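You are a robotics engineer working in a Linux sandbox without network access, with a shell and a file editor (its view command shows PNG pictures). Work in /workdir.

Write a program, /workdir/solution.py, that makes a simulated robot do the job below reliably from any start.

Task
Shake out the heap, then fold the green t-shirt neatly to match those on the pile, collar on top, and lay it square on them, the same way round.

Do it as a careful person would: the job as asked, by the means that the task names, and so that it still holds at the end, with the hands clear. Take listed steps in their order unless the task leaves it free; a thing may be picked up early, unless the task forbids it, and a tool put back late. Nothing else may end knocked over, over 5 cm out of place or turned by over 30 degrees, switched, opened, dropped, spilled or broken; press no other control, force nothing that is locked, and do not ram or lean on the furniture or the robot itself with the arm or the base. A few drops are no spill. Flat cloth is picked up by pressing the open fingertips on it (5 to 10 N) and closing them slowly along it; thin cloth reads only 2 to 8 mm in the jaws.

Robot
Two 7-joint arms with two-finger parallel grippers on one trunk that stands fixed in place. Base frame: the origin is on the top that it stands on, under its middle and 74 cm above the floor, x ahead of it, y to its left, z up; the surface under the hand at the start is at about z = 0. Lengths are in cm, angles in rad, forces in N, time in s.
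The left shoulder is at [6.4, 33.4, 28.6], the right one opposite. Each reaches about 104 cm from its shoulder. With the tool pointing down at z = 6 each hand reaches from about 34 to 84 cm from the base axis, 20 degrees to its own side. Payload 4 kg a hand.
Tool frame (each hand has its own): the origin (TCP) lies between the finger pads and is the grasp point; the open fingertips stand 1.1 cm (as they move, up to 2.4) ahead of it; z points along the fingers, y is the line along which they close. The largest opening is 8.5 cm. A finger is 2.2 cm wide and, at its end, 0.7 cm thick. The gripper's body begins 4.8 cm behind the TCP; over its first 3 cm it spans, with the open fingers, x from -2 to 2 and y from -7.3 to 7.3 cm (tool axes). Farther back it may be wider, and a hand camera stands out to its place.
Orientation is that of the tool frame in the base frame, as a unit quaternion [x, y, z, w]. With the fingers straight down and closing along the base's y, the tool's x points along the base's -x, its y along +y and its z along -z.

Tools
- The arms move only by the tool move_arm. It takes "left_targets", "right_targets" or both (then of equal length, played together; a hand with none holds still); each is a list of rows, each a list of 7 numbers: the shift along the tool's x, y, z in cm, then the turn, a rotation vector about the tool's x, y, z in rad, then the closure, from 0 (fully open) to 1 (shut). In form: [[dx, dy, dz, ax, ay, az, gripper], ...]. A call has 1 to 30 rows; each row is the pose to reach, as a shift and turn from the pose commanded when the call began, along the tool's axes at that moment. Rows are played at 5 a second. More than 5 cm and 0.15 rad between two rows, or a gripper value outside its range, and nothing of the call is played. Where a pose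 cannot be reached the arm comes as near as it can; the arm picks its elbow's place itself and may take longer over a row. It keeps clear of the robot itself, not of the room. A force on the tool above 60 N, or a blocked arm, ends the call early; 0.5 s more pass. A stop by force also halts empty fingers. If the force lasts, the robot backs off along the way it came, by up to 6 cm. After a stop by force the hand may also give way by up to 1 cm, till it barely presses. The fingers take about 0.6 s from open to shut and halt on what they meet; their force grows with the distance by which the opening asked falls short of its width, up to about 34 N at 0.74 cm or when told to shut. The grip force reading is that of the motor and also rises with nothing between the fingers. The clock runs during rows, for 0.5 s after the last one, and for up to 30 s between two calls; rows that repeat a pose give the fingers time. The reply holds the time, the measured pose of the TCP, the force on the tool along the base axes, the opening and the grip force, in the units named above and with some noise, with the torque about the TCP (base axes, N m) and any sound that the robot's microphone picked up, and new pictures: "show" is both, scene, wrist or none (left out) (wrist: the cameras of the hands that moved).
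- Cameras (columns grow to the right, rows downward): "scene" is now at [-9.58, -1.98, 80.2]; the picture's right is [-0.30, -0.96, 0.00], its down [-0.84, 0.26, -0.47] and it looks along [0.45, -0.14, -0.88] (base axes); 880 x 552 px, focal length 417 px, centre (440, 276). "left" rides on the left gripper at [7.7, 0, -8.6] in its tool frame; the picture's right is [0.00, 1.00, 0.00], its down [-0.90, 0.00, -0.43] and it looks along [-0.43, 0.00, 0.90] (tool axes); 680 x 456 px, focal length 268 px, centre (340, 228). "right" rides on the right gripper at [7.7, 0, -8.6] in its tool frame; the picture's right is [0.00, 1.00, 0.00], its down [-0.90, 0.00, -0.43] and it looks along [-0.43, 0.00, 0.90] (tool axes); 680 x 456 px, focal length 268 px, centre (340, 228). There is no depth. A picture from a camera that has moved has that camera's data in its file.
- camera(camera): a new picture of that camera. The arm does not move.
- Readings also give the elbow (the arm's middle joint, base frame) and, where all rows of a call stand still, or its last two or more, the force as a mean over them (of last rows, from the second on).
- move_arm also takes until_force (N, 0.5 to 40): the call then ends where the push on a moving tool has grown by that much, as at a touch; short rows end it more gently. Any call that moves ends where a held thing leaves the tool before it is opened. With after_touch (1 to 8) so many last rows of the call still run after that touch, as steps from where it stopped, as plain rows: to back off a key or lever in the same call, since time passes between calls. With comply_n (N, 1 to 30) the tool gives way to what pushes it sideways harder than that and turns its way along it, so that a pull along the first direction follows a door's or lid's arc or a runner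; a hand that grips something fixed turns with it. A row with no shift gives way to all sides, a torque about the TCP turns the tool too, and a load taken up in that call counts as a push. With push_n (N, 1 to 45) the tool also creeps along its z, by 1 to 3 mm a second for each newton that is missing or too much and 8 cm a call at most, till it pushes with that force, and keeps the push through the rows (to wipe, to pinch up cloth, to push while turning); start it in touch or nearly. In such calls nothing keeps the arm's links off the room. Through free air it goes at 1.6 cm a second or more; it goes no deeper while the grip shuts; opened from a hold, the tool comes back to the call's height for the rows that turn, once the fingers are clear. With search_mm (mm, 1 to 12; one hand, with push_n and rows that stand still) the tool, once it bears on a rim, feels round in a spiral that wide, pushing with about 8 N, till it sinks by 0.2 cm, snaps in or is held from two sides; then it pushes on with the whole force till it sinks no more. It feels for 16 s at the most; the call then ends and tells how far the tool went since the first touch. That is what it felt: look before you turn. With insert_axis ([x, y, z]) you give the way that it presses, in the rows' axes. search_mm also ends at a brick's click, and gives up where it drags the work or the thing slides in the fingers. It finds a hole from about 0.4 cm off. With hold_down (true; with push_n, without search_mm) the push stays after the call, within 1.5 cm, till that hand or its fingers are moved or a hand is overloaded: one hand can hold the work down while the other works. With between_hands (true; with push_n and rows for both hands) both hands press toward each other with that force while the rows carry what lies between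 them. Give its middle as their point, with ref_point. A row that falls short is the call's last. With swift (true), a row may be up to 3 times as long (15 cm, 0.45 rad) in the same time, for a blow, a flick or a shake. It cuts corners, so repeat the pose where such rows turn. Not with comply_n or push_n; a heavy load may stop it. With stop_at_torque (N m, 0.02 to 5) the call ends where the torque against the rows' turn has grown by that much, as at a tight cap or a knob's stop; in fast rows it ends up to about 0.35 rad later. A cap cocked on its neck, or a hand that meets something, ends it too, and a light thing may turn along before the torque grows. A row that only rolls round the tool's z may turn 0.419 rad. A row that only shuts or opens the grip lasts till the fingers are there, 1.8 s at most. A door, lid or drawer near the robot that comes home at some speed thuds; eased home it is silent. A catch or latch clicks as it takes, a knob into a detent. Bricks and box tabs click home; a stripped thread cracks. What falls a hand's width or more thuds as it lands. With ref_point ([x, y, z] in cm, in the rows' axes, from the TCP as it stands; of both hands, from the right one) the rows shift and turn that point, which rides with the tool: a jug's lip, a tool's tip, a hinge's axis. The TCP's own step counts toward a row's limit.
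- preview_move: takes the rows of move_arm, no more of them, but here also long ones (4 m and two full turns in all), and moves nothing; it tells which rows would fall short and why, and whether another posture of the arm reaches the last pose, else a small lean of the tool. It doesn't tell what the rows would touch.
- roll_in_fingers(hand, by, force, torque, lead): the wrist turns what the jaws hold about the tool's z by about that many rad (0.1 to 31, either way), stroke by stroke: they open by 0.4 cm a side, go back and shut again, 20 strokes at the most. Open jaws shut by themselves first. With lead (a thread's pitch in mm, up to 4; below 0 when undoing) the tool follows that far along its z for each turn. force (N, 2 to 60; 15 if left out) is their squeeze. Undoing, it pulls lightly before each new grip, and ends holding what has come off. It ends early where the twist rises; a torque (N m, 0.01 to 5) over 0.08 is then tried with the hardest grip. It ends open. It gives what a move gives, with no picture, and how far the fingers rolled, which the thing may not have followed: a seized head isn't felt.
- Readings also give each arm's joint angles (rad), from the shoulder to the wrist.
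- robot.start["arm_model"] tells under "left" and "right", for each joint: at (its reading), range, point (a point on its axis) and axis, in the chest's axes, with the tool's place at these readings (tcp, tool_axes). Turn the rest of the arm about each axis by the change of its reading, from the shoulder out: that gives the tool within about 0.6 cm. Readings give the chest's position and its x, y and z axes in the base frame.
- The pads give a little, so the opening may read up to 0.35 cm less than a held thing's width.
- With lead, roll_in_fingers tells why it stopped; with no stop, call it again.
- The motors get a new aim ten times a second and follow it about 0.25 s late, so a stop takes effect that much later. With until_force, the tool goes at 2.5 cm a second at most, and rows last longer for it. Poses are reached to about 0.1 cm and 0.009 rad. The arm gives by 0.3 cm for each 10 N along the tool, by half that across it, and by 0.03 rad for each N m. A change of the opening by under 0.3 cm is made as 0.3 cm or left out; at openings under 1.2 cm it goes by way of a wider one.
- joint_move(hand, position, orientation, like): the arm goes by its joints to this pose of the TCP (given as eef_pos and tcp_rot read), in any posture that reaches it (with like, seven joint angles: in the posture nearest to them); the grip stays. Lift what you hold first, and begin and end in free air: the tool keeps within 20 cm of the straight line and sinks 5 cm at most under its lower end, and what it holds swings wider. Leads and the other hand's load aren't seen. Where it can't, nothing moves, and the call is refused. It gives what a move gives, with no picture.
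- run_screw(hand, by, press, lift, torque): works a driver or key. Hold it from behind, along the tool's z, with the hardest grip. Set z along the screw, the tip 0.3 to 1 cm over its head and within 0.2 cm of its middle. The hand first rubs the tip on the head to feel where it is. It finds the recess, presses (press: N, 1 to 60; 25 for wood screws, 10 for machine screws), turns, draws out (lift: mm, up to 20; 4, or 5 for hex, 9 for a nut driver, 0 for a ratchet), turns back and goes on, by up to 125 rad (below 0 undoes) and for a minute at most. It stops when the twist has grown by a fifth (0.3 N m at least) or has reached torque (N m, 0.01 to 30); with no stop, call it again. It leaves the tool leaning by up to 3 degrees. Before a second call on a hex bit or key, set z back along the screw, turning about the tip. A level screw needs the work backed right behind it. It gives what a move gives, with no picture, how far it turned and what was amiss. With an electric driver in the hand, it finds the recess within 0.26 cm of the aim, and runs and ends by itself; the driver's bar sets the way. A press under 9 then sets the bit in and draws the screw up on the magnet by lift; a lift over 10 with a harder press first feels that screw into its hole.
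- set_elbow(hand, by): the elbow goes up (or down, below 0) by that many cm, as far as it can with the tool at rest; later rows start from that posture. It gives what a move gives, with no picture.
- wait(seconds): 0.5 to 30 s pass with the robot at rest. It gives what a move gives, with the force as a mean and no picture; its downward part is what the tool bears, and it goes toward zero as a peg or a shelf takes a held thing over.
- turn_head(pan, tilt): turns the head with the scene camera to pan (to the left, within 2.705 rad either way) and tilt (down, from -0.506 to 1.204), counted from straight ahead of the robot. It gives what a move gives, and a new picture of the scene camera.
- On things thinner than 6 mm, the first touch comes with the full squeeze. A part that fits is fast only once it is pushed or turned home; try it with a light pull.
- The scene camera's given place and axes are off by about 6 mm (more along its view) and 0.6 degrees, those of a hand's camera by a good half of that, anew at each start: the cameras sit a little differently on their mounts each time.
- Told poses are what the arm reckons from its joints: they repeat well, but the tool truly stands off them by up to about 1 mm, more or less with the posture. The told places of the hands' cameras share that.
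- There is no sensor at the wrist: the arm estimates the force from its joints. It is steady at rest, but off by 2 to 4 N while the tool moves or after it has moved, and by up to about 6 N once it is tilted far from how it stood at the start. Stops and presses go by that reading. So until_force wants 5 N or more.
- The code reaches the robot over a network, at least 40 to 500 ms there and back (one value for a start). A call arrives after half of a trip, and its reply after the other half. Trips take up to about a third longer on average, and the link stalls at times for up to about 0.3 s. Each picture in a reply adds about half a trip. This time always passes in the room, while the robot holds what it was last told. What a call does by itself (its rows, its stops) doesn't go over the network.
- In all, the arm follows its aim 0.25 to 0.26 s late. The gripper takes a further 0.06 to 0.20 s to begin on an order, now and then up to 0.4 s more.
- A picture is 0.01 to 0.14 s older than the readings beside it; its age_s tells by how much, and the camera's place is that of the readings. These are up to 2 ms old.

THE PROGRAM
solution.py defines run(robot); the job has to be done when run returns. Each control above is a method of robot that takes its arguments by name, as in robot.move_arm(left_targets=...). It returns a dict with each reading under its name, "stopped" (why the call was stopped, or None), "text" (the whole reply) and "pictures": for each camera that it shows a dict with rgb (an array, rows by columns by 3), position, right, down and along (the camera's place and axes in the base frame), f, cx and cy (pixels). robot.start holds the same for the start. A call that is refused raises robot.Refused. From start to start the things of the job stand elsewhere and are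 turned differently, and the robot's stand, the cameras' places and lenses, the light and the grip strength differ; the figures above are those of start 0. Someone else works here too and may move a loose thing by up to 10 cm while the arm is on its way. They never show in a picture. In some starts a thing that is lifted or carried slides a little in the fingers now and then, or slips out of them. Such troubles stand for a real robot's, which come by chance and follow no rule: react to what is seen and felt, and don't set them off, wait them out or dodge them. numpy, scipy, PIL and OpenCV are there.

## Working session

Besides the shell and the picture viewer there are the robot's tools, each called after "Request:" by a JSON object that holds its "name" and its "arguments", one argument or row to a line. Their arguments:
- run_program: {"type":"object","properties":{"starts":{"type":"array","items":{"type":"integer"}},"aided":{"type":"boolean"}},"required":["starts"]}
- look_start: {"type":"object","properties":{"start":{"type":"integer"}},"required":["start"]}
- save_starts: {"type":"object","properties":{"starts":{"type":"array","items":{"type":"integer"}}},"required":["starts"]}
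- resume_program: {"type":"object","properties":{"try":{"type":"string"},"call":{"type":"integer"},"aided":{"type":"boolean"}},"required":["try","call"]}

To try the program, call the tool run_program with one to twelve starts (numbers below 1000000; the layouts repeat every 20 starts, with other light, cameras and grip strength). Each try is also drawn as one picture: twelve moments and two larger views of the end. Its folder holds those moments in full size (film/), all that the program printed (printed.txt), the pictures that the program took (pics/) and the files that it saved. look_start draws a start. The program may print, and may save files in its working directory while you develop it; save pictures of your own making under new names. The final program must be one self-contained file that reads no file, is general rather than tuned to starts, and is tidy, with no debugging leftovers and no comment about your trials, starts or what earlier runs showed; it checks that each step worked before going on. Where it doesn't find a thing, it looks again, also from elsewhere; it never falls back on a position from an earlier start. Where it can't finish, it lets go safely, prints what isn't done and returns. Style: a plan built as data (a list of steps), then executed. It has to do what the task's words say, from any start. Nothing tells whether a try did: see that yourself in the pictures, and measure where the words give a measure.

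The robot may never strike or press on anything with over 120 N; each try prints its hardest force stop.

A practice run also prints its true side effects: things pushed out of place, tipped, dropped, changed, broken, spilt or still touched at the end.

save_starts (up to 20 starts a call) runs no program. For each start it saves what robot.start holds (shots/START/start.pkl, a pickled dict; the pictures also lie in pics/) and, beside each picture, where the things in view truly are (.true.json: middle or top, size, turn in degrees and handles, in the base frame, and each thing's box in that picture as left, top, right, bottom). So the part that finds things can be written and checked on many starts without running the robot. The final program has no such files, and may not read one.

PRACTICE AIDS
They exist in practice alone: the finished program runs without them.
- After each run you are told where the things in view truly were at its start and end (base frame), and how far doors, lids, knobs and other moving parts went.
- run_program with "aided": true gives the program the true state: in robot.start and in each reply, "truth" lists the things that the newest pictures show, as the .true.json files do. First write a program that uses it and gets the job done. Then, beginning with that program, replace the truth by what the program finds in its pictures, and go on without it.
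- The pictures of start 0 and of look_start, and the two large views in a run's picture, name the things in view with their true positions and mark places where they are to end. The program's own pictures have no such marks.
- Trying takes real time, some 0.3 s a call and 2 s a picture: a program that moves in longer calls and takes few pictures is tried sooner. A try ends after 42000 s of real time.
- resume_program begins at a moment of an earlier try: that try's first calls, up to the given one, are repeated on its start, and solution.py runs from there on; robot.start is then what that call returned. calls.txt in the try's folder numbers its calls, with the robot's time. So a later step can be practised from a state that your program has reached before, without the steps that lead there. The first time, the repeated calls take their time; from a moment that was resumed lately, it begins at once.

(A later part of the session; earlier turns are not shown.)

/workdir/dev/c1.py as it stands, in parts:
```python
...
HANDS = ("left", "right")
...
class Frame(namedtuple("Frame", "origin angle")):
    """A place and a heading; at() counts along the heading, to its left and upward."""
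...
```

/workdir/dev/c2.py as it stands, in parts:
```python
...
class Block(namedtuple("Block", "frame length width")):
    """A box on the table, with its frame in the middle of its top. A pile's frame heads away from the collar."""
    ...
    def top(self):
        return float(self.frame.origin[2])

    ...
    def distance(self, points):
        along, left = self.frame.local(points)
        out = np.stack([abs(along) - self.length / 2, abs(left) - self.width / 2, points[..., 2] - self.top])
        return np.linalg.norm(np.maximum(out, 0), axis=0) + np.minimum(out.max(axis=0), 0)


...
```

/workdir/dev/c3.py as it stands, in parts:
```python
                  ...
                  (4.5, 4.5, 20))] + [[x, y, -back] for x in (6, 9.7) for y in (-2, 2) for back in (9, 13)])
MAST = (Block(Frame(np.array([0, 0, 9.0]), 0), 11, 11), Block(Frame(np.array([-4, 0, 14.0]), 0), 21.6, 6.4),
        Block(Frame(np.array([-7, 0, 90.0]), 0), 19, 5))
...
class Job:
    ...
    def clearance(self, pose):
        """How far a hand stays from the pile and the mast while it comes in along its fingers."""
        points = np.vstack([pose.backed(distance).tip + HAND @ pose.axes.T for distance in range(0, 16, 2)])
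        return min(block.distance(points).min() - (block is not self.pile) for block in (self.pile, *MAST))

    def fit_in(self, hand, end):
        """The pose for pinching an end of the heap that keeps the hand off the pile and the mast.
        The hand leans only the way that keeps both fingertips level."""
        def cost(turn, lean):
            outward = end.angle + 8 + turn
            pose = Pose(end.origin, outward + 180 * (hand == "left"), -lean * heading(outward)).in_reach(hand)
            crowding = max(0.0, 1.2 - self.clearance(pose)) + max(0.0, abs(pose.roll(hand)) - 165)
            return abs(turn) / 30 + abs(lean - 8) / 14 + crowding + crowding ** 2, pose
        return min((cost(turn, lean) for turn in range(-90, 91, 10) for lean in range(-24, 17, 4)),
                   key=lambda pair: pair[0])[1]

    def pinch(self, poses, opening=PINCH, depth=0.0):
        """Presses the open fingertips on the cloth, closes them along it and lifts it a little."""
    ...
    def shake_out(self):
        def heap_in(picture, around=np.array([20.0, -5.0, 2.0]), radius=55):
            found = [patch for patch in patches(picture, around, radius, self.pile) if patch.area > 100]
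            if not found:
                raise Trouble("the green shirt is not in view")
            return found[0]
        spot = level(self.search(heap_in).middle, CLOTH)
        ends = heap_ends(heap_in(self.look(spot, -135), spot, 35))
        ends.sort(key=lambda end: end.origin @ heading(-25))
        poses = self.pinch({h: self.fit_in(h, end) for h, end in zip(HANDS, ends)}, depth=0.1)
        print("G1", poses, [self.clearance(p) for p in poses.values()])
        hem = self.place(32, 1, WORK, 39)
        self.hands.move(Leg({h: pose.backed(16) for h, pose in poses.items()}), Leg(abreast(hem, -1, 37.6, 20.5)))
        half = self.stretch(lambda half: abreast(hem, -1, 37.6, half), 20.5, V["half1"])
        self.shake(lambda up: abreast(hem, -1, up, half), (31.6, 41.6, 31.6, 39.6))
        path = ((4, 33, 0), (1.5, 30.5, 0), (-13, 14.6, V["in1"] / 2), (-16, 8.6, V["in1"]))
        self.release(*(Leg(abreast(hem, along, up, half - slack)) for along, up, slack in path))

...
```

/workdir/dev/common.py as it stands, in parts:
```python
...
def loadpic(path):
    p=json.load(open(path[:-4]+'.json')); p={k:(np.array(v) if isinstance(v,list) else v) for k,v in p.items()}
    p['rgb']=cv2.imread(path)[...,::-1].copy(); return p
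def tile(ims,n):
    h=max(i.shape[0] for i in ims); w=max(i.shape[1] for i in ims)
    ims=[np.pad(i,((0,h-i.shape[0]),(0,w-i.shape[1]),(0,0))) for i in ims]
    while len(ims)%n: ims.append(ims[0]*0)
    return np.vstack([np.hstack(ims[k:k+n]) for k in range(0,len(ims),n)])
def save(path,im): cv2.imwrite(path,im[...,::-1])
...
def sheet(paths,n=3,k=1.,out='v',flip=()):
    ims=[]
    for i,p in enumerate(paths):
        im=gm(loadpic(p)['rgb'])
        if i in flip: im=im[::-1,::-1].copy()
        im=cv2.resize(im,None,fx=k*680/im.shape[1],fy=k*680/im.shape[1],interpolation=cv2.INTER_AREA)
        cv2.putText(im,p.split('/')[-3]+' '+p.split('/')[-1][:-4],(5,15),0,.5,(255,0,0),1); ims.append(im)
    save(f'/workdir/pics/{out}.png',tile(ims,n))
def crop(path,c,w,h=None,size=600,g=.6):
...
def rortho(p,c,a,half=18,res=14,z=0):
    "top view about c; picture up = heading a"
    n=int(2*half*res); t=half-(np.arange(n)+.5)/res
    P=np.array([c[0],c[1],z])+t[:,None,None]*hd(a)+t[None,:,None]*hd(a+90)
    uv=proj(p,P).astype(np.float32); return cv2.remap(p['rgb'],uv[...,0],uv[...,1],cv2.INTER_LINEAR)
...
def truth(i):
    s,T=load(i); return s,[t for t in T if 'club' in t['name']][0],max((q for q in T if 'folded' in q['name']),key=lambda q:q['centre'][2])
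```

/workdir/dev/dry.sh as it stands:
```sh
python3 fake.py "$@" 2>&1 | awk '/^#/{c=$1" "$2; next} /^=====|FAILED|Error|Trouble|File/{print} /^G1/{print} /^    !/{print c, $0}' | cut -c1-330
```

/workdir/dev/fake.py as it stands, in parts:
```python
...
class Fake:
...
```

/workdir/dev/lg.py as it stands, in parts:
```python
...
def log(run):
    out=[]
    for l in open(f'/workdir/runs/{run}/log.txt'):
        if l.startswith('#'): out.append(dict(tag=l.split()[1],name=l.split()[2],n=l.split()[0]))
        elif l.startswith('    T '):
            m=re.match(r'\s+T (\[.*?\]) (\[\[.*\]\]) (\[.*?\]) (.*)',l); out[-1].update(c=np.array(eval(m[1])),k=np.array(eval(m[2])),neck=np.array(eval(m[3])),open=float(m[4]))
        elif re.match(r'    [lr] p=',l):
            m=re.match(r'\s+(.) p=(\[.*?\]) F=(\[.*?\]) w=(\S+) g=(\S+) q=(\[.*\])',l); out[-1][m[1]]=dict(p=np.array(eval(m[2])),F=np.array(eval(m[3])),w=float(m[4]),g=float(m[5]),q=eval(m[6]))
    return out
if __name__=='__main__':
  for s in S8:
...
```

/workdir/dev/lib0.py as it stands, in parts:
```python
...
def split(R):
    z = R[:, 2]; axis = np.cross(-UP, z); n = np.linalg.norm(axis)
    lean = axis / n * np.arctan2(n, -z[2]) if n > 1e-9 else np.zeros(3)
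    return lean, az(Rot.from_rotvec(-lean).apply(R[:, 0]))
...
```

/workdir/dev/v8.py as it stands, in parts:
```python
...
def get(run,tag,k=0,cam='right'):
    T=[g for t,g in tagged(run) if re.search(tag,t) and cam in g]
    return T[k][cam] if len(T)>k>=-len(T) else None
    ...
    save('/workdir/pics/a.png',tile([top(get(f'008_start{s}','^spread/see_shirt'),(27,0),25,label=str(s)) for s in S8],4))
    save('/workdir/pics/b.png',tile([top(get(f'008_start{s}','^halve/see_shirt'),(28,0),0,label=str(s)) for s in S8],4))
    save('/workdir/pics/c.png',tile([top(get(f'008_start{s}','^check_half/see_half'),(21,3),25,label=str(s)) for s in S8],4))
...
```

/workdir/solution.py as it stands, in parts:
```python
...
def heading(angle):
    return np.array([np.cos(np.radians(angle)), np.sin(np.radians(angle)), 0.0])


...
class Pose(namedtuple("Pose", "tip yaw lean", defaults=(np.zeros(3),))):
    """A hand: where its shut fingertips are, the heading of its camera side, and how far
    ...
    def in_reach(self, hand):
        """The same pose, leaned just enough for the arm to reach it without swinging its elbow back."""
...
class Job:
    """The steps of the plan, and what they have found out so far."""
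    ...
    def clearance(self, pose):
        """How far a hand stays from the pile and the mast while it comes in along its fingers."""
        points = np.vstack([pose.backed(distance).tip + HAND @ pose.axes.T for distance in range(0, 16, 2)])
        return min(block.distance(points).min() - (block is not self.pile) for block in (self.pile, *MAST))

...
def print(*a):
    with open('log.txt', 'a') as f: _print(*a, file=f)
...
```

```bash
cd /workdir/dev; python3 - <<'E'
s=open('c3.py').read()
def sub(a,b,new):
    global s
    i=s.index(a); j=s.index(b,i); s=s[:i]+new+s[j:]
sub('MAST = (','REST =','''FOOT = (5.5, 9.0)       # radius and height of the foot of the head's mast
MAST = (Block(Frame(np.array([-4, 0, 14.0]), 0), 21.6, 6.4), Block(Frame(np.array([-7, 0, 90.0]), 0), 19, 5))
''')
s=s.replace('''        return min(block.distance(points).min() - (block is not self.pile) for block in (self.pile, *MAST))
''','''        foot = np.maximum(np.hypot(points[:, 0], points[:, 1]) - FOOT[0], points[:, 2] - FOOT[1])
        mast = min(foot.min(), *(block.distance(points).min() for block in MAST))
        return min(mast - 0.7, self.pile.distance(points).min())
''')
open('c3.py','w').write(s)
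E
cat c1.py c2.py c3.py dbg.py r1.py > ../solution.py; sh dry.sh 2 5 10 17 18 19 | sed 's/Pose(tip=array//g; s/lean=array//g' | cut -c1-230 | grep -v Rcam
```

```text
===== 2
G1 {'left': ([ 12.14, -10.13,   0.05]), yaw=341.57446149536077, ([ 7.59, -2.53, -0.  ])), 'right': ([ 31.37, -18.4 ,   0.05]), yaw=-12.01306317484256, ([-7.82,  1.67, -0.  ]))} [1.1309474676540772, 1.883895959737229]
===== 5
G1 {'left': ([  6.35, -14.44,   0.05]), yaw=9.575321647629039, ([ 7.89,  1.33, -0.  ])), 'right': ([ 27.3 , -12.64,   0.05]), yaw=16.342439465889946, ([-7.68, -2.25, -0.  ]))} [2.798847160506992, 4.239218857523721]
===== 10
#2 find_pile/look/travel     ! gap 0.7 rightupper-backwall
#16 shake_out/pinch     ! row 10/12 gap 0.3 leftwrist-brk
G1 {'left': ([ 7.96, -3.26,  0.13]), yaw=311.25006780786475, ([-7.91,  9.02,  0.  ])), 'right': ([ 25.39, -14.79,   0.05]), yaw=-22.160826103401618, ([-7.41,  3.02, -0.  ]))} [-0.27924891803550334, 5.586979204212794]
===== 17
G1 {'left': ([14.52,  0.63, -0.02]), yaw=343.61472425442884, ([ 3.84, -1.13, -0.  ])), 'right': ([33.86, -7.24,  0.05]), yaw=-11.866179776262072, ([-7.83,  1.65, -0.  ]))} [1.3531402832873927, 5.504332316614284]
===== 18
G1 {'left': ([15.01, -6.29,  0.05]), yaw=9.781343698414787, ([ 7.88,  1.36, -0.  ])), 'right': ([35.82, -4.41,  0.05]), yaw=16.546690163503527, ([-7.67, -2.28, -0.  ]))} [1.1919473266670755, 5.892362524643534]
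===== 19
G1 {'left': ([11.05,  0.25,  0.2 ]), yaw=328.76595753239883, ([-13.68,   8.3 ,   0.  ])), 'right': ([ 27.9 , -12.11,   0.05]), yaw=-25.20847177404091, ([-7.24,  3.41, -0.  ]))} [1.100608853987969, 1.3184930199912568]
```

```bash
cd /workdir/dev; cat > t.py <<'E'
import sys; sys.path.insert(0,'/workdir')
from solution import *
from builtins import print
import fake
j=Job(fake.Fake(10)); j.pile=Block(Frame(np.array([45,-30,6.]),40),22,18)
for yaw in (-70,-50,-30,-10,10):
    print(yaw,[round(j.clearance(Pose(np.array([7.96,-3.26,0.4]),yaw,-l*heading(yaw)).in_reach('left')),1) for l in (4,8,12,16,20,24,28)])
E
python3 t.py
```

```text
-70 [np.float64(-1.6), np.float64(-1.2), np.float64(-0.8), np.float64(-0.8), np.float64(-0.8), np.float64(-0.8), np.float64(-0.7)]
-50 [np.float64(-1.4), np.float64(-0.8), np.float64(-0.3), np.float64(-0.2), np.float64(-0.2), np.float64(-0.2), np.float64(-0.2)]
-30 [np.float64(-1.6), np.float64(-1.3), np.float64(-0.5), np.float64(-0.5), np.float64(-0.4), np.float64(-0.4), np.float64(-0.4)]
-10 [np.float64(-1.6), np.float64(-1.0), np.float64(-0.6), np.float64(-0.6), np.float64(-0.6), np.float64(-0.5), np.float64(-0.5)]
10 [np.float64(-1.7), np.float64(-1.4), np.float64(-1.3), np.float64(-1.0), np.float64(-1.0), np.float64(-0.9), np.float64(-0.9)]
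```

```bash
cd /workdir/dev; python3 - <<'E'
s=open('c3.py').read()
s=s.replace("mast = min(foot.min(), *(block.distance(points).min() for block in MAST))","mast = min(foot.min(), *(np.maximum(block.distance(points), FOOT[1] - points[:, 2]).min() for block in MAST))")
open('c3.py','w').write(s)
E
cat c1.py c2.py c3.py dbg.py r1.py > ../solution.py; sh dry.sh 10 19 | sed 's/Pose(tip=array//g; s/lean=array//g' | cut -c1-230 | grep -v Rcam
```

```text
===== 10
#2 find_pile/look/travel     ! gap 0.7 rightupper-backwall
#15 shake_out/pinch/travel     ! gap 0.7 Lcam-Rwrist
#16 shake_out/pinch     ! row 0/12 gap 1.4 Lcam-Rwrist
G1 {'left': ([ 7.96, -3.26,  0.28]), yaw=331.25006780786475, ([-17.53,   9.62,   0.  ])), 'right': ([ 25.39, -14.79,   0.05]), yaw=-22.160826103401618, ([-7.41,  3.02, -0.  ]))} [1.1193012781847613, 5.586979204212794]
#17 shake_out     ! row 2/11 gap 1.6 Lcam-Rwrist
===== 19
G1 {'left': ([11.05,  0.25,  0.2 ]), yaw=328.76595753239883, ([-13.68,   8.3 ,   0.  ])), 'right': ([ 27.9 , -12.11,   0.05]), yaw=-25.20847177404091, ([-7.24,  3.41, -0.  ]))} [1.4021432233079605, 1.3184930199912568]
```

```bash
cd /workdir/dev; python3 - <<'E'
s=open('c3.py').read()
s=s.replace("def fit_in(self, hand, end):","def fit_in(self, hand, end, outward_lean=8.0):").replace("abs(lean - 8) / 14","abs(lean - outward_lean) / 14").replace("range(-24, 17, 4)","range(-24, 21, 4)")
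s=s.replace('''        poses = self.pinch({h: self.fit_in(h, end) for h, end in zip(HANDS, ends)}, depth=0.1)
''','''        left = self.fit_in("left", ends[0])
        right = self.fit_in("right", ends[1], 8 + max(0.0, left.lean @ heading(ends[0].angle)) / 2)
        poses = self.pinch({"left": left, "right": right}, depth=0.1)
''')
open('c3.py','w').write(s)
E
cat c1.py c2.py c3.py dbg.py r1.py > ../solution.py; sh dry.sh 10 19 | sed 's/Pose(tip=array//g; s/lean=array//g' | cut -c1-230
```

```text
===== 10
#2 find_pile/look/travel     ! gap 0.7 rightupper-backwall
#16 shake_out/pinch     ! row 4/12 gap 1.7 leftwrist-brk
G1 {'left': ([ 7.96, -3.26,  0.28]), yaw=331.25006780786475, ([-17.53,   9.62,   0.  ])), 'right': ([ 25.39, -14.79,   0.2 ]), yaw=-22.160826103401618, ([-14.82,   6.04,  -0.  ]))} [1.1193012781847613, 4.431648159181926]
===== 19
G1 {'left': ([11.05,  0.25,  0.2 ]), yaw=328.76595753239883, ([-13.68,   8.3 ,   0.  ])), 'right': ([ 27.9 , -12.11,   0.05]), yaw=-25.20847177404091, ([-7.24,  3.41, -0.  ]))} [1.4021432233079605, 1.3184930199912568]
#52 stack     ! row 13/17 gap 2.0 Lwrist-Rcam
#55 stack/release     ! row 6/7 gap 1.7 Lwrist-Rcam
#56 inspect     ! row 0/3 gap 1.6 Lwrist-Rcam
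```

Request:
{"name": "run_program", "arguments": {
  "starts": [0,1,2,3,5,6,7,9,10,11,15,19],
  "aided": true
}}

```text
start 0: the program ran to its end; ended at 209 s after 65 calls; force stops 0; side effects: none; picture: runs/009_start0/film.png
truly, at the start (base frame, cm): green club t-shirt middle [24.3, -17.7, 3.4], its own corners (two of the hem, then the upper outer ends) [[28.8, -11.1, 0.1], [25.2, -17.3, 0.1], [13.7, -15.3, 0.1], [33.7, -18.3, 0.1]], the middle of its top edge [17.0, -23.0, 0.8], 19% lying open; folded green t-shirt middle [42.0, -34.9, 5.2], turned 129.0 degrees; folded green t-shirt middle [40.8, -35.2, 3.1], turned 130.0 degrees; folded green t-shirt middle [41.5, -35.0, 1.0], turned 128.0 degrees
truly, at the end (base frame, cm): green club t-shirt middle [43.0, -33.8, 7.8], its own corners (two of the hem, then the upper outer ends) [[36.8, -40.1, 6.4], [35.0, -37.5, 7.2], [42.6, -38.8, 8.5], [42.6, -32.3, 6.8]], the middle of its top edge [35.5, -40.7, 6.9], 27% lying open; folded green t-shirt middle [42.0, -34.9, 5.2], turned 129.0 degrees; folded green t-shirt middle [40.8, -35.2, 3.1], turned 130.0 degrees; folded green t-shirt middle [41.5, -35.0, 1.0], turned 128.0 degrees

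start 1: the program ran to its end; ended at 229 s after 66 calls; force stops 0; side effects: none; picture: runs/009_start1/film.png
truly, at the start (base frame, cm): green club t-shirt middle [27.8, -10.8, 3.4], its own corners (two of the hem, then the upper outer ends) [[31.5, -3.8, 0.1], [28.5, -10.3, 0.1], [16.9, -9.5, 0.1], [37.1, -10.4, 0.1]], the middle of its top edge [21.0, -16.8, 0.8], 20% lying open; folded green t-shirt middle [45.5, -28.1, 5.2], turned 150.0 degrees; folded green t-shirt middle [44.9, -29.1, 3.1], turned 151.0 degrees; folded green t-shirt middle [45.8, -29.0, 1.0], turned 148.0 degrees
truly, at the end (base frame, cm): green club t-shirt middle [45.1, -27.4, 7.7], its own corners (two of the hem, then the upper outer ends) [[42.4, -36.3, 6.4], [38.5, -34.1, 6.4], [44.5, -30.7, 7.4], [42.2, -27.7, 6.3]], the middle of its top edge [39.4, -36.3, 6.9], 28% lying open; folded green t-shirt middle [45.5, -28.1, 5.2], turned 150.0 degrees; folded green t-shirt middle [44.9, -29.1, 3.1], turned 151.0 degrees; folded green t-shirt middle [45.8, -29.0, 1.0], turned 148.0 degrees

start 2: the program ran to its end; ended at 199 s after 66 calls; force stops 0; side effects: none; picture: runs/009_start2/film.png
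truly, at the start (base frame, cm): green club t-shirt middle [22.5, -15.1, 3.4], its own corners (two of the hem, then the upper outer ends) [[28.6, -9.9, 0.1], [23.4, -14.9, 0.1], [12.9, -9.9, 0.1], [31.3, -18.2, 0.1]], the middle of its top edge [14.0, -18.2, 0.8], 20% lying open; folded green t-shirt middle [39.1, -33.5, 5.2], turned 112.0 degrees; folded green t-shirt middle [38.2, -33.7, 3.1], turned 113.0 degrees; folded green t-shirt middle [39.2, -34.1, 1.0], turned 110.0 degrees
truly, at the end (base frame, cm): green club t-shirt middle [40.5, -33.0, 7.8], its own corners (two of the hem, then the upper outer ends) [[33.3, -33.2, 6.4], [32.2, -36.3, 7.3], [39.5, -36.6, 8.4], [38.7, -29.2, 6.5]], the middle of its top edge [30.3, -36.5, 7.6], 25% lying open; folded green t-shirt middle [39.1, -33.5, 5.2], turned 112.0 degrees; folded green t-shirt middle [38.2, -33.7, 3.1], turned 113.0 degrees; folded green t-shirt middle [39.2, -34.1, 1.0], turned 110.0 degrees

start 3: the program ran to its end; ended at 203 s after 66 calls; force stops 0; side effects: none; picture: runs/009_start3/film.png
truly, at the start (base frame, cm): green club t-shirt middle [25.9, -8.4, 3.4], its own corners (two of the hem, then the upper outer ends) [[32.9, -4.5, 0.1], [26.8, -8.4, 0.1], [17.5, -1.2, 0.1], [33.9, -13.2, 0.1]], the middle of its top edge [16.9, -9.6, 0.8], 20% lying open; folded green t-shirt middle [34.1, -32.6, 5.2], turned 160.0 degrees; folded green t-shirt middle [33.3, -33.2, 3.1], turned 161.0 degrees; folded green t-shirt middle [34.1, -32.8, 1.0], turned 159.0 degrees
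truly, at the end (base frame, cm): green club t-shirt middle [34.0, -31.3, 7.6], its own corners (two of the hem, then the upper outer ends) [[32.1, -39.3, 6.4], [30.0, -38.7, 7.3], [35.8, -35.0, 7.6], [30.8, -29.6, 6.6]], the middle of its top edge [30.7, -41.5, 6.4], 28% lying open; folded green t-shirt middle [34.1, -32.6, 5.2], turned 160.0 degrees; folded green t-shirt middle [33.3, -33.2, 3.1], turned 161.0 degrees; folded green t-shirt middle [34.1, -32.8, 1.0], turned 159.0 degrees

start 5: the program ran to its end; ended at 198 s after 65 calls; force stops 0; side effects: none; picture: runs/009_start5/film.png
truly, at the start (base frame, cm): green club t-shirt middle [17.9, -14.0, 3.4], its own corners (two of the hem, then the upper outer ends) [[20.9, -6.6, 0.1], [18.7, -13.4, 0.1], [7.0, -13.7, 0.1], [27.2, -12.7, 0.1]], the middle of its top edge [11.8, -20.7, 0.8], 20% lying open; folded green t-shirt middle [45.2, -24.5, 5.2], turned 124.0 degrees; folded green t-shirt middle [43.8, -24.3, 3.1], turned 126.0 degrees; folded green t-shirt middle [44.7, -24.5, 1.0], turned 123.0 degrees
truly, at the end (base frame, cm): green club t-shirt middle [45.4, -24.0, 7.7], its own corners (two of the hem, then the upper outer ends) [[38.6, -28.9, 6.4], [37.5, -24.9, 7.4], [46.4, -28.2, 8.3], [42.2, -22.1, 6.5]], the middle of its top edge [36.5, -28.8, 6.9], 26% lying open; folded green t-shirt middle [45.2, -24.5, 5.2], turned 124.0 degrees; folded green t-shirt middle [43.8, -24.3, 3.1], turned 126.0 degrees; folded green t-shirt middle [44.7, -24.5, 1.0], turned 123.0 degrees

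start 6: the program ran to its end; ended at 237 s after 65 calls; force stops 0; side effects: none; picture: runs/009_start6/film.png
truly, at the start (base frame, cm): green club t-shirt middle [24.2, -16.9, 3.4], its own corners (two of the hem, then the upper outer ends) [[26.4, -9.2, 0.1], [24.9, -16.3, 0.1], [13.3, -17.9, 0.1], [33.3, -14.6, 0.1]], the middle of its top edge [18.9, -24.2, 0.8], 20% lying open; folded green t-shirt middle [38.1, -32.8, 5.2], turned 117.0 degrees; folded green t-shirt middle [37.0, -32.9, 3.1], turned 118.0 degrees; folded green t-shirt middle [37.9, -33.2, 1.0], turned 116.0 degrees
truly, at the end (base frame, cm): green club t-shirt middle [38.4, -32.4, 7.5], its own corners (two of the hem, then the upper outer ends) [[31.0, -37.1, 6.4], [31.1, -34.1, 6.5], [38.2, -34.4, 7.9], [34.4, -29.5, 6.4]], the middle of its top edge [28.2, -37.2, 6.4], 28% lying open; folded green t-shirt middle [38.1, -32.8, 5.2], turned 117.0 degrees; folded green t-shirt middle [37.0, -32.9, 3.1], turned 118.0 degrees; folded green t-shirt middle [37.9, -33.2, 1.0], turned 116.0 degrees

start 7: the program ran to its end; ended at 210 s after 66 calls; force stops 0; side effects: none; picture: runs/009_start7/film.png
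truly, at the start (base frame, cm): green club t-shirt middle [28.4, -11.8, 3.4], its own corners (two of the hem, then the upper outer ends) [[33.9, -6.1, 0.1], [29.3, -11.6, 0.1], [18.3, -7.6, 0.1], [37.5, -14.0, 0.1]], the middle of its top edge [20.3, -15.8, 0.8], 20% lying open; folded green t-shirt middle [46.0, -32.2, 5.2], turned 152.0 degrees; folded green t-shirt middle [45.3, -33.1, 3.1], turned 153.0 degrees; folded green t-shirt middle [46.2, -33.0, 1.0], turned 151.0 degrees
truly, at the end (base frame, cm): green club t-shirt middle [45.8, -30.9, 7.6], its own corners (two of the hem, then the upper outer ends) [[42.7, -38.4, 6.4], [40.1, -36.1, 7.3], [46.3, -33.5, 7.4], [42.9, -29.8, 6.4]], the middle of its top edge [40.2, -39.8, 7.1], 28% lying open; folded green t-shirt middle [46.0, -32.2, 5.2], turned 152.0 degrees; folded green t-shirt middle [45.3, -33.1, 3.1], turned 153.0 degrees; folded green t-shirt middle [46.2, -33.0, 1.0], turned 151.0 degrees

start 9: the program ran to its end; ended at 219 s after 66 calls; force stops 0; side effects: none; picture: runs/009_start9/film.png
truly, at the start (base frame, cm): green club t-shirt middle [25.0, -17.0, 3.4], its own corners (two of the hem, then the upper outer ends) [[28.7, -9.9, 0.1], [25.8, -16.5, 0.1], [14.1, -15.6, 0.1], [34.3, -16.6, 0.1]], the middle of its top edge [18.2, -23.0, 0.8], 20% lying open; folded green t-shirt middle [43.7, -25.0, 5.2], turned 141.0 degrees; folded green t-shirt middle [43.1, -26.2, 3.1], turned 142.0 degrees; folded green t-shirt middle [43.8, -25.9, 1.0], turned 139.0 degrees
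truly, at the end (base frame, cm): green club t-shirt middle [44.0, -23.9, 7.8], its own corners (two of the hem, then the upper outer ends) [[40.2, -33.4, 6.4], [36.6, -29.3, 6.7], [44.9, -27.5, 7.5], [43.3, -23.4, 6.3]], the middle of its top edge [36.8, -30.2, 8.0], 28% lying open; folded green t-shirt middle [43.7, -25.0, 5.2], turned 141.0 degrees; folded green t-shirt middle [43.1, -26.2, 3.1], turned 142.0 degrees; folded green t-shirt middle [43.8, -25.9, 1.0], turned 139.0 degrees

start 10: the program ran to its end; ended at 235 s after 65 calls; force stops 0; side effects: none; picture: runs/009_start10/film.png
truly, at the start (base frame, cm): green club t-shirt middle [17.2, -10.0, 3.4], its own corners (two of the hem, then the upper outer ends) [[24.1, -5.9, 0.1], [18.1, -10.0, 0.1], [8.7, -3.1, 0.1], [25.3, -14.6, 0.1]], the middle of its top edge [8.3, -11.5, 0.8], 20% lying open; folded green t-shirt middle [44.9, -30.9, 5.2], turned 140.0 degrees; folded green t-shirt middle [44.3, -32.0, 3.1], turned 141.0 degrees; folded green t-shirt middle [44.9, -31.8, 1.0], turned 138.0 degrees
truly, at the end (base frame, cm): green club t-shirt middle [45.5, -29.4, 7.7], its own corners (two of the hem, then the upper outer ends) [[40.7, -35.7, 6.4], [38.8, -33.1, 7.0], [46.1, -32.9, 7.1], [42.2, -27.7, 6.4]], the middle of its top edge [39.1, -38.3, 6.7], 27% lying open; folded green t-shirt middle [44.9, -30.9, 5.2], turned 140.0 degrees; folded green t-shirt middle [44.3, -32.0, 3.1], turned 141.0 degrees; folded green t-shirt middle [44.9, -31.8, 1.0], turned 138.0 degrees

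start 11: the program ran to its end; ended at 193 s after 66 calls; force stops 0; side effects: none; picture: runs/009_start11/film.png
truly, at the start (base frame, cm): green club t-shirt middle [29.6, -14.3, 3.4], its own corners (two of the hem, then the upper outer ends) [[32.3, -6.8, 0.1], [30.2, -13.7, 0.1], [18.6, -14.4, 0.1], [38.8, -12.6, 0.1]], the middle of its top edge [23.7, -21.2, 0.8], 20% lying open; folded green t-shirt middle [51.0, -27.7, 5.2], turned 121.0 degrees; folded green t-shirt middle [49.6, -27.6, 3.1], turned 122.0 degrees; folded green t-shirt middle [50.6, -27.9, 1.0], turned 120.0 degrees
truly, at the end (base frame, cm): green club t-shirt middle [52.1, -27.0, 7.6], its own corners (two of the hem, then the upper outer ends) [[45.7, -30.3, 6.4], [44.7, -28.9, 7.7], [50.6, -28.0, 8.1], [53.0, -23.8, 6.5]], the middle of its top edge [43.7, -31.5, 7.2], 27% lying open; folded green t-shirt middle [51.0, -27.7, 5.2], turned 121.0 degrees; folded green t-shirt middle [49.6, -27.6, 3.1], turned 122.0 degrees; folded green t-shirt middle [50.6, -27.9, 1.0], turned 120.0 degrees

start 15: the program ran to its end; ended at 210 s after 66 calls; force stops 0; side effects: none; picture: runs/009_start15/film.png
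truly, at the start (base frame, cm): green club t-shirt middle [25.6, -14.1, 3.4], its own corners (two of the hem, then the upper outer ends) [[28.5, -6.6, 0.1], [26.4, -13.5, 0.1], [14.7, -14.0, 0.1], [34.9, -12.6, 0.1]], the middle of its top edge [19.7, -20.8, 0.8], 20% lying open; folded green t-shirt middle [41.5, -25.8, 5.2], turned 157.0 degrees; folded green t-shirt middle [40.7, -26.5, 3.1], turned 158.0 degrees; folded green t-shirt middle [41.6, -26.3, 1.0], turned 155.0 degrees
truly, at the end (base frame, cm): green club t-shirt middle [41.5, -24.7, 7.7], its own corners (two of the hem, then the upper outer ends) [[39.4, -32.9, 6.4], [37.1, -32.3, 7.3], [40.4, -25.1, 7.5], [39.9, -23.9, 7.0]], the middle of its top edge [37.2, -33.7, 7.8], 28% lying open; folded green t-shirt middle [41.5, -25.8, 5.2], turned 157.0 degrees; folded green t-shirt middle [40.7, -26.5, 3.1], turned 158.0 degrees; folded green t-shirt middle [41.6, -26.3, 1.0], turned 155.0 degrees

start 19: the program ran to its end; ended at 228 s after 66 calls; force stops 0; side effects: none; picture: runs/009_start19/film.png
truly, at the start (base frame, cm): green club t-shirt middle [20.0, -6.9, 3.4], its own corners (two of the hem, then the upper outer ends) [[27.1, -3.2, 0.1], [20.9, -6.9, 0.1], [11.9, 0.5, 0.1], [27.8, -11.9, 0.1]], the middle of its top edge [11.0, -7.9, 0.8], 20% lying open; folded green t-shirt middle [38.0, -21.4, 5.2], turned 146.0 degrees; folded green t-shirt middle [37.6, -22.6, 3.1], turned 147.0 degrees; folded green t-shirt middle [38.3, -22.5, 1.0], turned 145.0 degrees
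truly, at the end (base frame, cm): green club t-shirt middle [38.5, -20.7, 7.6], its own corners (two of the hem, then the upper outer ends) [[33.9, -26.4, 6.4], [31.5, -26.6, 6.7], [40.3, -24.6, 8.2], [33.8, -19.2, 6.3]], the middle of its top edge [32.8, -29.9, 6.5], 27% lying open; folded green t-shirt middle [38.4, -22.1, 5.2], turned 144.0 degrees; folded green t-shirt middle [37.9, -23.0, 3.1], turned 145.0 degrees; folded green t-shirt middle [38.4, -22.6, 1.0], turned 145.0 degrees
```

```bash
cd /workdir/dev; cat > fin.py <<'E'
from lg import *
def offs(run):
    l=[l for l in open(f'/workdir/runs/{run}/log.txt') if l.startswith('pile') and l.rstrip().endswith(']')][0]
    return np.array([float(x) for x in l[l.rindex('[')+1:l.rindex(']')].split()])
def pic(run,path):
    p=loadpic(path); o=offs(run); p['cx']+=o[0]; p['cy']+=o[1]; return p
def pile_end(run,s):
    P=[l for l in open(f'/workdir/runs/{run}/log.txt') if l.startswith('    P')]
    if P:
        m=re.match(r'\s+P (\[.*\]) (\S+)',P[-1]); return np.array(eval(m[1])),float(m[2])-90
    pl=truth(s%20)[2]; return np.array(pl['centre']),pl['yaw']-90
def final(pre,S,out='a',k=1,n=4,res=15):
    ims=[]
    for s in S:
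        r=f'{pre}_start{s}'; c,a=pile_end(r,s); path=get(r,'^inspect',k)
        if not path: continue
        im=gm(rortho(pic(r,path),c,a+180,15,res,c[2]+2.6),.6)
        Q=[rpx(c+x*hd(a)+y*hd(a+90),c,a+180,15,res) for x,y in((11.05,8.85),(11.05,-8.85),(-10.9,-8.85),(-10.9,8.85))]
        cv2.polylines(im,[np.array(Q)],True,(255,0,0),1); cv2.putText(im,str(s),(4,20),0,.7,(255,0,0),2); ims.append(im)
    save(f'/workdir/pics/{out}.png',tile(ims,n))
if __name__=='__main__':
    S=[0,1,2,3,5,6,7,9,10,11,15,19]
    final('009',S)
    save('/workdir/pics/b.png',tile([top(get(f'009_start{s}','^stack/see_shirt'),(21,3),25,24,9,label=str(s))[60:-50] for s in S],4))
    for s in S:
        print('==',s); os.system(f"grep '^stretch\|^half-f\|^stack\|FAIL\|^shoulders' /workdir/runs/009_start{s}/log.txt | sed 's/Frame(origin=array//g; s/array//g' | cut -c1-250 | grep -v '^stack edge'")
        L=log(f'009_start{s}'); print('  G4 w',[(e['l']['w'],e['r']['w']) for e in L if e['tag'].startswith('stack') and 'l' in e and 'r' in e][:4],'open',max(e.get('open',0) for e in L))
E
python3 fin.py 2>&1 | grep -v Warning
```

```text
  print('==',s); os.system(f"grep '^stretch\|^half-f\|^stack\|FAIL\|^shoulders' /workdir/runs/009_start{s}/log.txt | sed 's/Frame(origin=array//g; s/array//g' | cut -c1-250 | grep -v '^stack edge'")
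stretch 20.5 -> 23.55 of 24 True
stretch 12.84 -> 13.97 of 14.04 False
shoulders ([22.2,  1.1,  0.4]), angle=0.0) [([-8.6,  4.7]), ([-8.4, -5.7]), ([-4.8, 12.5]), ([ -4.6, -13.1])]
stretch 12.6 -> 14.17 of 16.3 True
half-folded ([18.38,  1.25,  0.4 ]), angle=24.5) ([31.59,  7.27,  0.4 ]), angle=22.35588510847182) bow 0.44 length 23.02 back [5.9 7.  6.1 6.2 5.4] sides (([29.3 ,  6.26,  0.4 ]), angle=22.35588510847182), 32.012851731996356)
stack print [-3. -0.] 1.5
stretch 20.5 -> 23.68 of 24 True
stretch 13.28 -> 14.39 of 14.48 False
shoulders ([21.  , -0.19,  0.4 ]), angle=0.0) [([-9.4,  5.8]), ([-9. , -4.6]), ([-5.4, 13.2]), ([ -5.2, -12.2])]
stretch 12.5 -> 14.32 of 16.2 True
half-folded ([19.01,  1.8 ,  0.4 ]), angle=26.0) ([30.73,  7.52,  0.4 ]), angle=23.868009639191314) bow 0.24 length 21.54 back [8.  8.7 8.4 8.  7.2] sides (([28.47,  6.44,  0.4 ]), angle=23.868009639191314), 34.10780605780158)
stack print [-2.6  0.6] -1.0
stretch 20.5 -> 23.95 of 24 False
stretch 13.11 -> 14.25 of 14.31 False
shoulders ([20.52,  0.49,  0.4 ]), angle=-2.0) [([-9.1,  6. ]), ([-9. , -4.8]), ([-4.6, 14.4]), ([ -4.3, -12.8])]
stretch 13.4 -> 14.58 of 17.1 True
half-folded ([19.25,  0.82,  0.4 ]), angle=25.0) ([31.89,  6.71,  0.4 ]), angle=22.535541962337472) bow 0.23 length 22.44 back [6.9 7.2 6.8 6.1 4.7] sides (([29.4 ,  6.19,  0.4 ]), angle=22.535541962337472), 32.69071044052192)
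stack print [-2.4 -0.3] 1.0
stretch 20.5 -> 24.04 of 24 False
stretch 13.21 -> 14.36 of 14.41 False
shoulders ([20.27,  1.07,  0.4 ]), angle=-1.0) [([-9.,  6.]), ([-8.8, -4.6]), ([-5.1, 13.6]), ([ -5. , -12.2])]
stretch 12.7 -> 14.26 of 16.4 True
half-folded ([18.58,  1.05,  0.4 ]), angle=25.0) ([31.46,  7.06,  0.4 ]), angle=22.93868362549722) bow 0.41 length 22.71 back [6.3 8.2 6.9 7.5 5.9] sides (([28.91,  6.67,  0.4 ]), angle=22.93868362549722), 32.917094618609276)
stack print [-3.1  0.3] 0.0
stretch 20.5 -> 23.93 of 24 False
stretch 13.12 -> 14.26 of 14.32 False
shoulders ([20.04,  0.65,  0.4 ]), angle=-4.0) [([-8.8,  5.5]), ([-8.5, -5.3]), ([-5.4, 13.2]), ([ -4.2, -12.4])]
stretch 12.6 -> 14.54 of 16.3 True
half-folded ([18.93,  1.14,  0.4 ]), angle=24.0) ([30.99,  6.51,  0.4 ]), angle=23.22765063750894) bow 0.3 length 21.7 back [7.1 7.5 7.3 7.5 5.9] sides (([28.84,  5.17,  0.4 ]), angle=23.22765063750894), 34.93402694670453)
stack print [-3.1  0.6] -3.5
stretch 20.5 -> 23.94 of 24 False
stretch 13.18 -> 14.33 of 14.38 False
shoulders ([20.72,  0.28,  0.4 ]), angle=-2.0) [([-9.1,  5.2]), ([-8.9, -5.4]), ([-5.2, 12.9]), ([ -4.9, -12.7])]
stretch 12.6 -> 14.23 of 16.3 True
half-folded ([18.7 ,  1.82,  0.4 ]), angle=26.0) ([31.09,  7.87,  0.4 ]), angle=24.753632716324592) bow 0.28 length 22.28 back [6.8 7.6 7.7 7.9 7.3] sides (([28.83,  6.79,  0.4 ]), angle=24.753632716324592), 33.15643099945413)
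stack print [-3.3  0.4] -3.5
stretch 20.5 -> 23.94 of 24 False
stretch 13.17 -> 14.32 of 14.37 False
shoulders ([21.06, -0.51,  0.4 ]), angle=-1.0) [([-9.4,  5.5]), ([-9.2, -5.3]), ([-5.1, 13.8]), ([ -4.2, -13.2])]
stretch 13.3 -> 15.17 of 17.0 True
half-folded ([18.54,  1.21,  0.4 ]), angle=23.5) ([30.87,  6.57,  0.4 ]), angle=23.20371369089656) bow 0.24 length 21.94 back [7.3 8.2 8.2 8.  6. ] sides (([28.4 ,  5.99,  0.4 ]), angle=23.20371369089656), 33.226692618447444)
stack print [-2.2  0.7] -1.0
stretch 20.5 -> 22.86 of 24 True
stretch 13.32 -> 14.44 of 14.52 False
shoulders ([21.85, -2.77,  0.4 ]), angle=2.5) [([-9.2,  6.2]), ([-9. , -4.2]), ([-5.1, 13.4]), ([ -5.4, -11.8])]
stretch 12.41 -> 14.61 of 16.11 True
half-folded ([19.06,  1.43,  0.4 ]), angle=26.5) ([30.92,  7.34,  0.4 ]), angle=25.707429701534636) bow 0.22 length 21.75 back [7.1 7.2 7.4 7.  6.3] sides (([28.7 ,  6.18,  0.4 ]), angle=25.707429701534636), 32.68922076971906)
stack print [-2.5  0.2] -0.5
stretch 20.5 -> 23.96 of 24 False
stretch 13.09 -> 14.21 of 14.29 False
shoulders ([20.81,  0.75,  0.4 ]), angle=-3.5) [([-9.2,  5.3]), ([-8.7, -5.5]), ([-5.4, 12.9]), ([ -4.8, -12.9])]
stretch 12.71 -> 14.19 of 16.41 True
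half-folded ([18.45,  1.54,  0.4 ]), angle=26.0) ([30.95,  7.64,  0.4 ]), angle=23.032360448988417) bow 0.26 length 22.41 back [6.7 7.8 7.1 7.3 6.1] sides (([28.71,  6.52,  0.4 ]), angle=23.032360448988417), 33.43534041512714)
stack print [-2.4 -0.6] 3.0
stretch 20.5 -> 23.96 of 24 False
stretch 13.11 -> 14.19 of 14.31 False
shoulders ([21.13,  0.18,  0.4 ]), angle=-2.0) [([-8.7,  5.3]), ([-8.8, -5.1]), ([-4.8, 13.1]), ([ -4.9, -12.6])]
stretch 12.61 -> 14.32 of 16.31 True
half-folded ([19.  ,  1.34,  0.4 ]), angle=26.5) ([31.14,  7.39,  0.4 ]), angle=23.200877301353916) bow 0.21 length 22.06 back [6.8 7.5 7.5 7.2 6.7] sides (([29.21,  5.54,  0.4 ]), angle=23.200877301353916), 35.432556259071646)
stack print [-2.8 -0.8] 2.0
stretch 20.5 -> 23.59 of 24 True
stretch 13.0 -> 14.08 of 14.2 False
shoulders ([20.79,  0.41,  0.4 ]), angle=-4.5) [([-9.1,  5.6]), ([-8.7, -4.8]), ([-5.1, 12.9]), ([ -4.7, -12.1])]
stretch 12.33 -> 14.64 of 16.03 True
half-folded ([19.11,  0.75,  0.4 ]), angle=25.0) ([31.91,  6.71,  0.4 ]), angle=21.973878770976658) bow 0.34 length 22.62 back [6.5 7.1 7.4 7.3 6.8] sides (([29.56,  5.85,  0.4 ]), angle=21.973878770976658), 31.044846315132872)
stack print [-2.7  0.4] -1.0
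stretch 20.5 -> 23.25 of 24 True
stretch 12.68 -> 13.81 of 13.88 False
shoulders ([18.81,  3.07,  0.4 ]), angle=-2.0) [([-9.1,  5.5]), ([-9. , -4.5]), ([-5.4, 13.1]), ([ -5.3, -12. ])]
stretch 12.31 -> 14.37 of 16.01 True
half-folded ([16.62,  3.47,  0.4 ]), angle=23.5) ([29.35,  9.01,  0.4 ]), angle=22.34594724426078) bow 0.56 length 22.38 back [6.9 7.6 7.  6.9 5.4] sides (([26.77,  8.7 ,  0.4 ]), angle=22.34594724426078), 31.66544710756503)
stack print [-2.8  0.2] -1.0
== 0
  G4 w [(0.77, 0.67), (0.7, 0.67), (0.67, 0.67), (0.67, 0.67)] open 0.78
== 1
  G4 w [(0.52, 0.64), (0.52, 0.61), (0.49, 0.61), (0.49, 0.61)] open 0.8
== 2
  G4 w [(0.67, 0.6), (0.65, 0.55), (0.65, 0.55), (0.6, 0.6)] open 0.81
== 3
  G4 w [(0.61, 0.75), (0.48, 0.71), (0.48, 0.68), (0.48, 0.68)] open 0.82
== 5
  G4 w [(0.76, 0.8), (0.76, 0.76), (0.76, 0.76), (0.76, 0.76)] open 0.82
== 6
  G4 w [(0.71, 0.68), (0.68, 0.68), (0.68, 0.68), (0.68, 0.68)] open 0.82
== 7
  G4 w [(0.64, 0.76), (0.6, 0.72), (0.48, 0.72), (0.48, 0.72)] open 0.8
== 9
  G4 w [(0.76, 0.61), (0.76, 0.61), (0.72, 0.58), (0.72, 0.58)] open 0.78
== 10
  G4 w [(0.6, 0.6), (0.6, 0.6), (0.56, 0.6), (0.56, 0.52)] open 0.83
== 11
  G4 w [(0.64, 0.52), (0.64, 0.52), (0.6, 0.48), (0.6, 0.48)] open 0.82
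== 15
  G4 w [(0.44, 0.63), (0.44, 0.63), (0.44, 0.63), (0.44, 0.63)] open 0.81
== 19
  G4 w [(0.63, 0.73), (0.63, 0.69), (0.63, 0.69), (0.63, 0.73)] open 0.78
```

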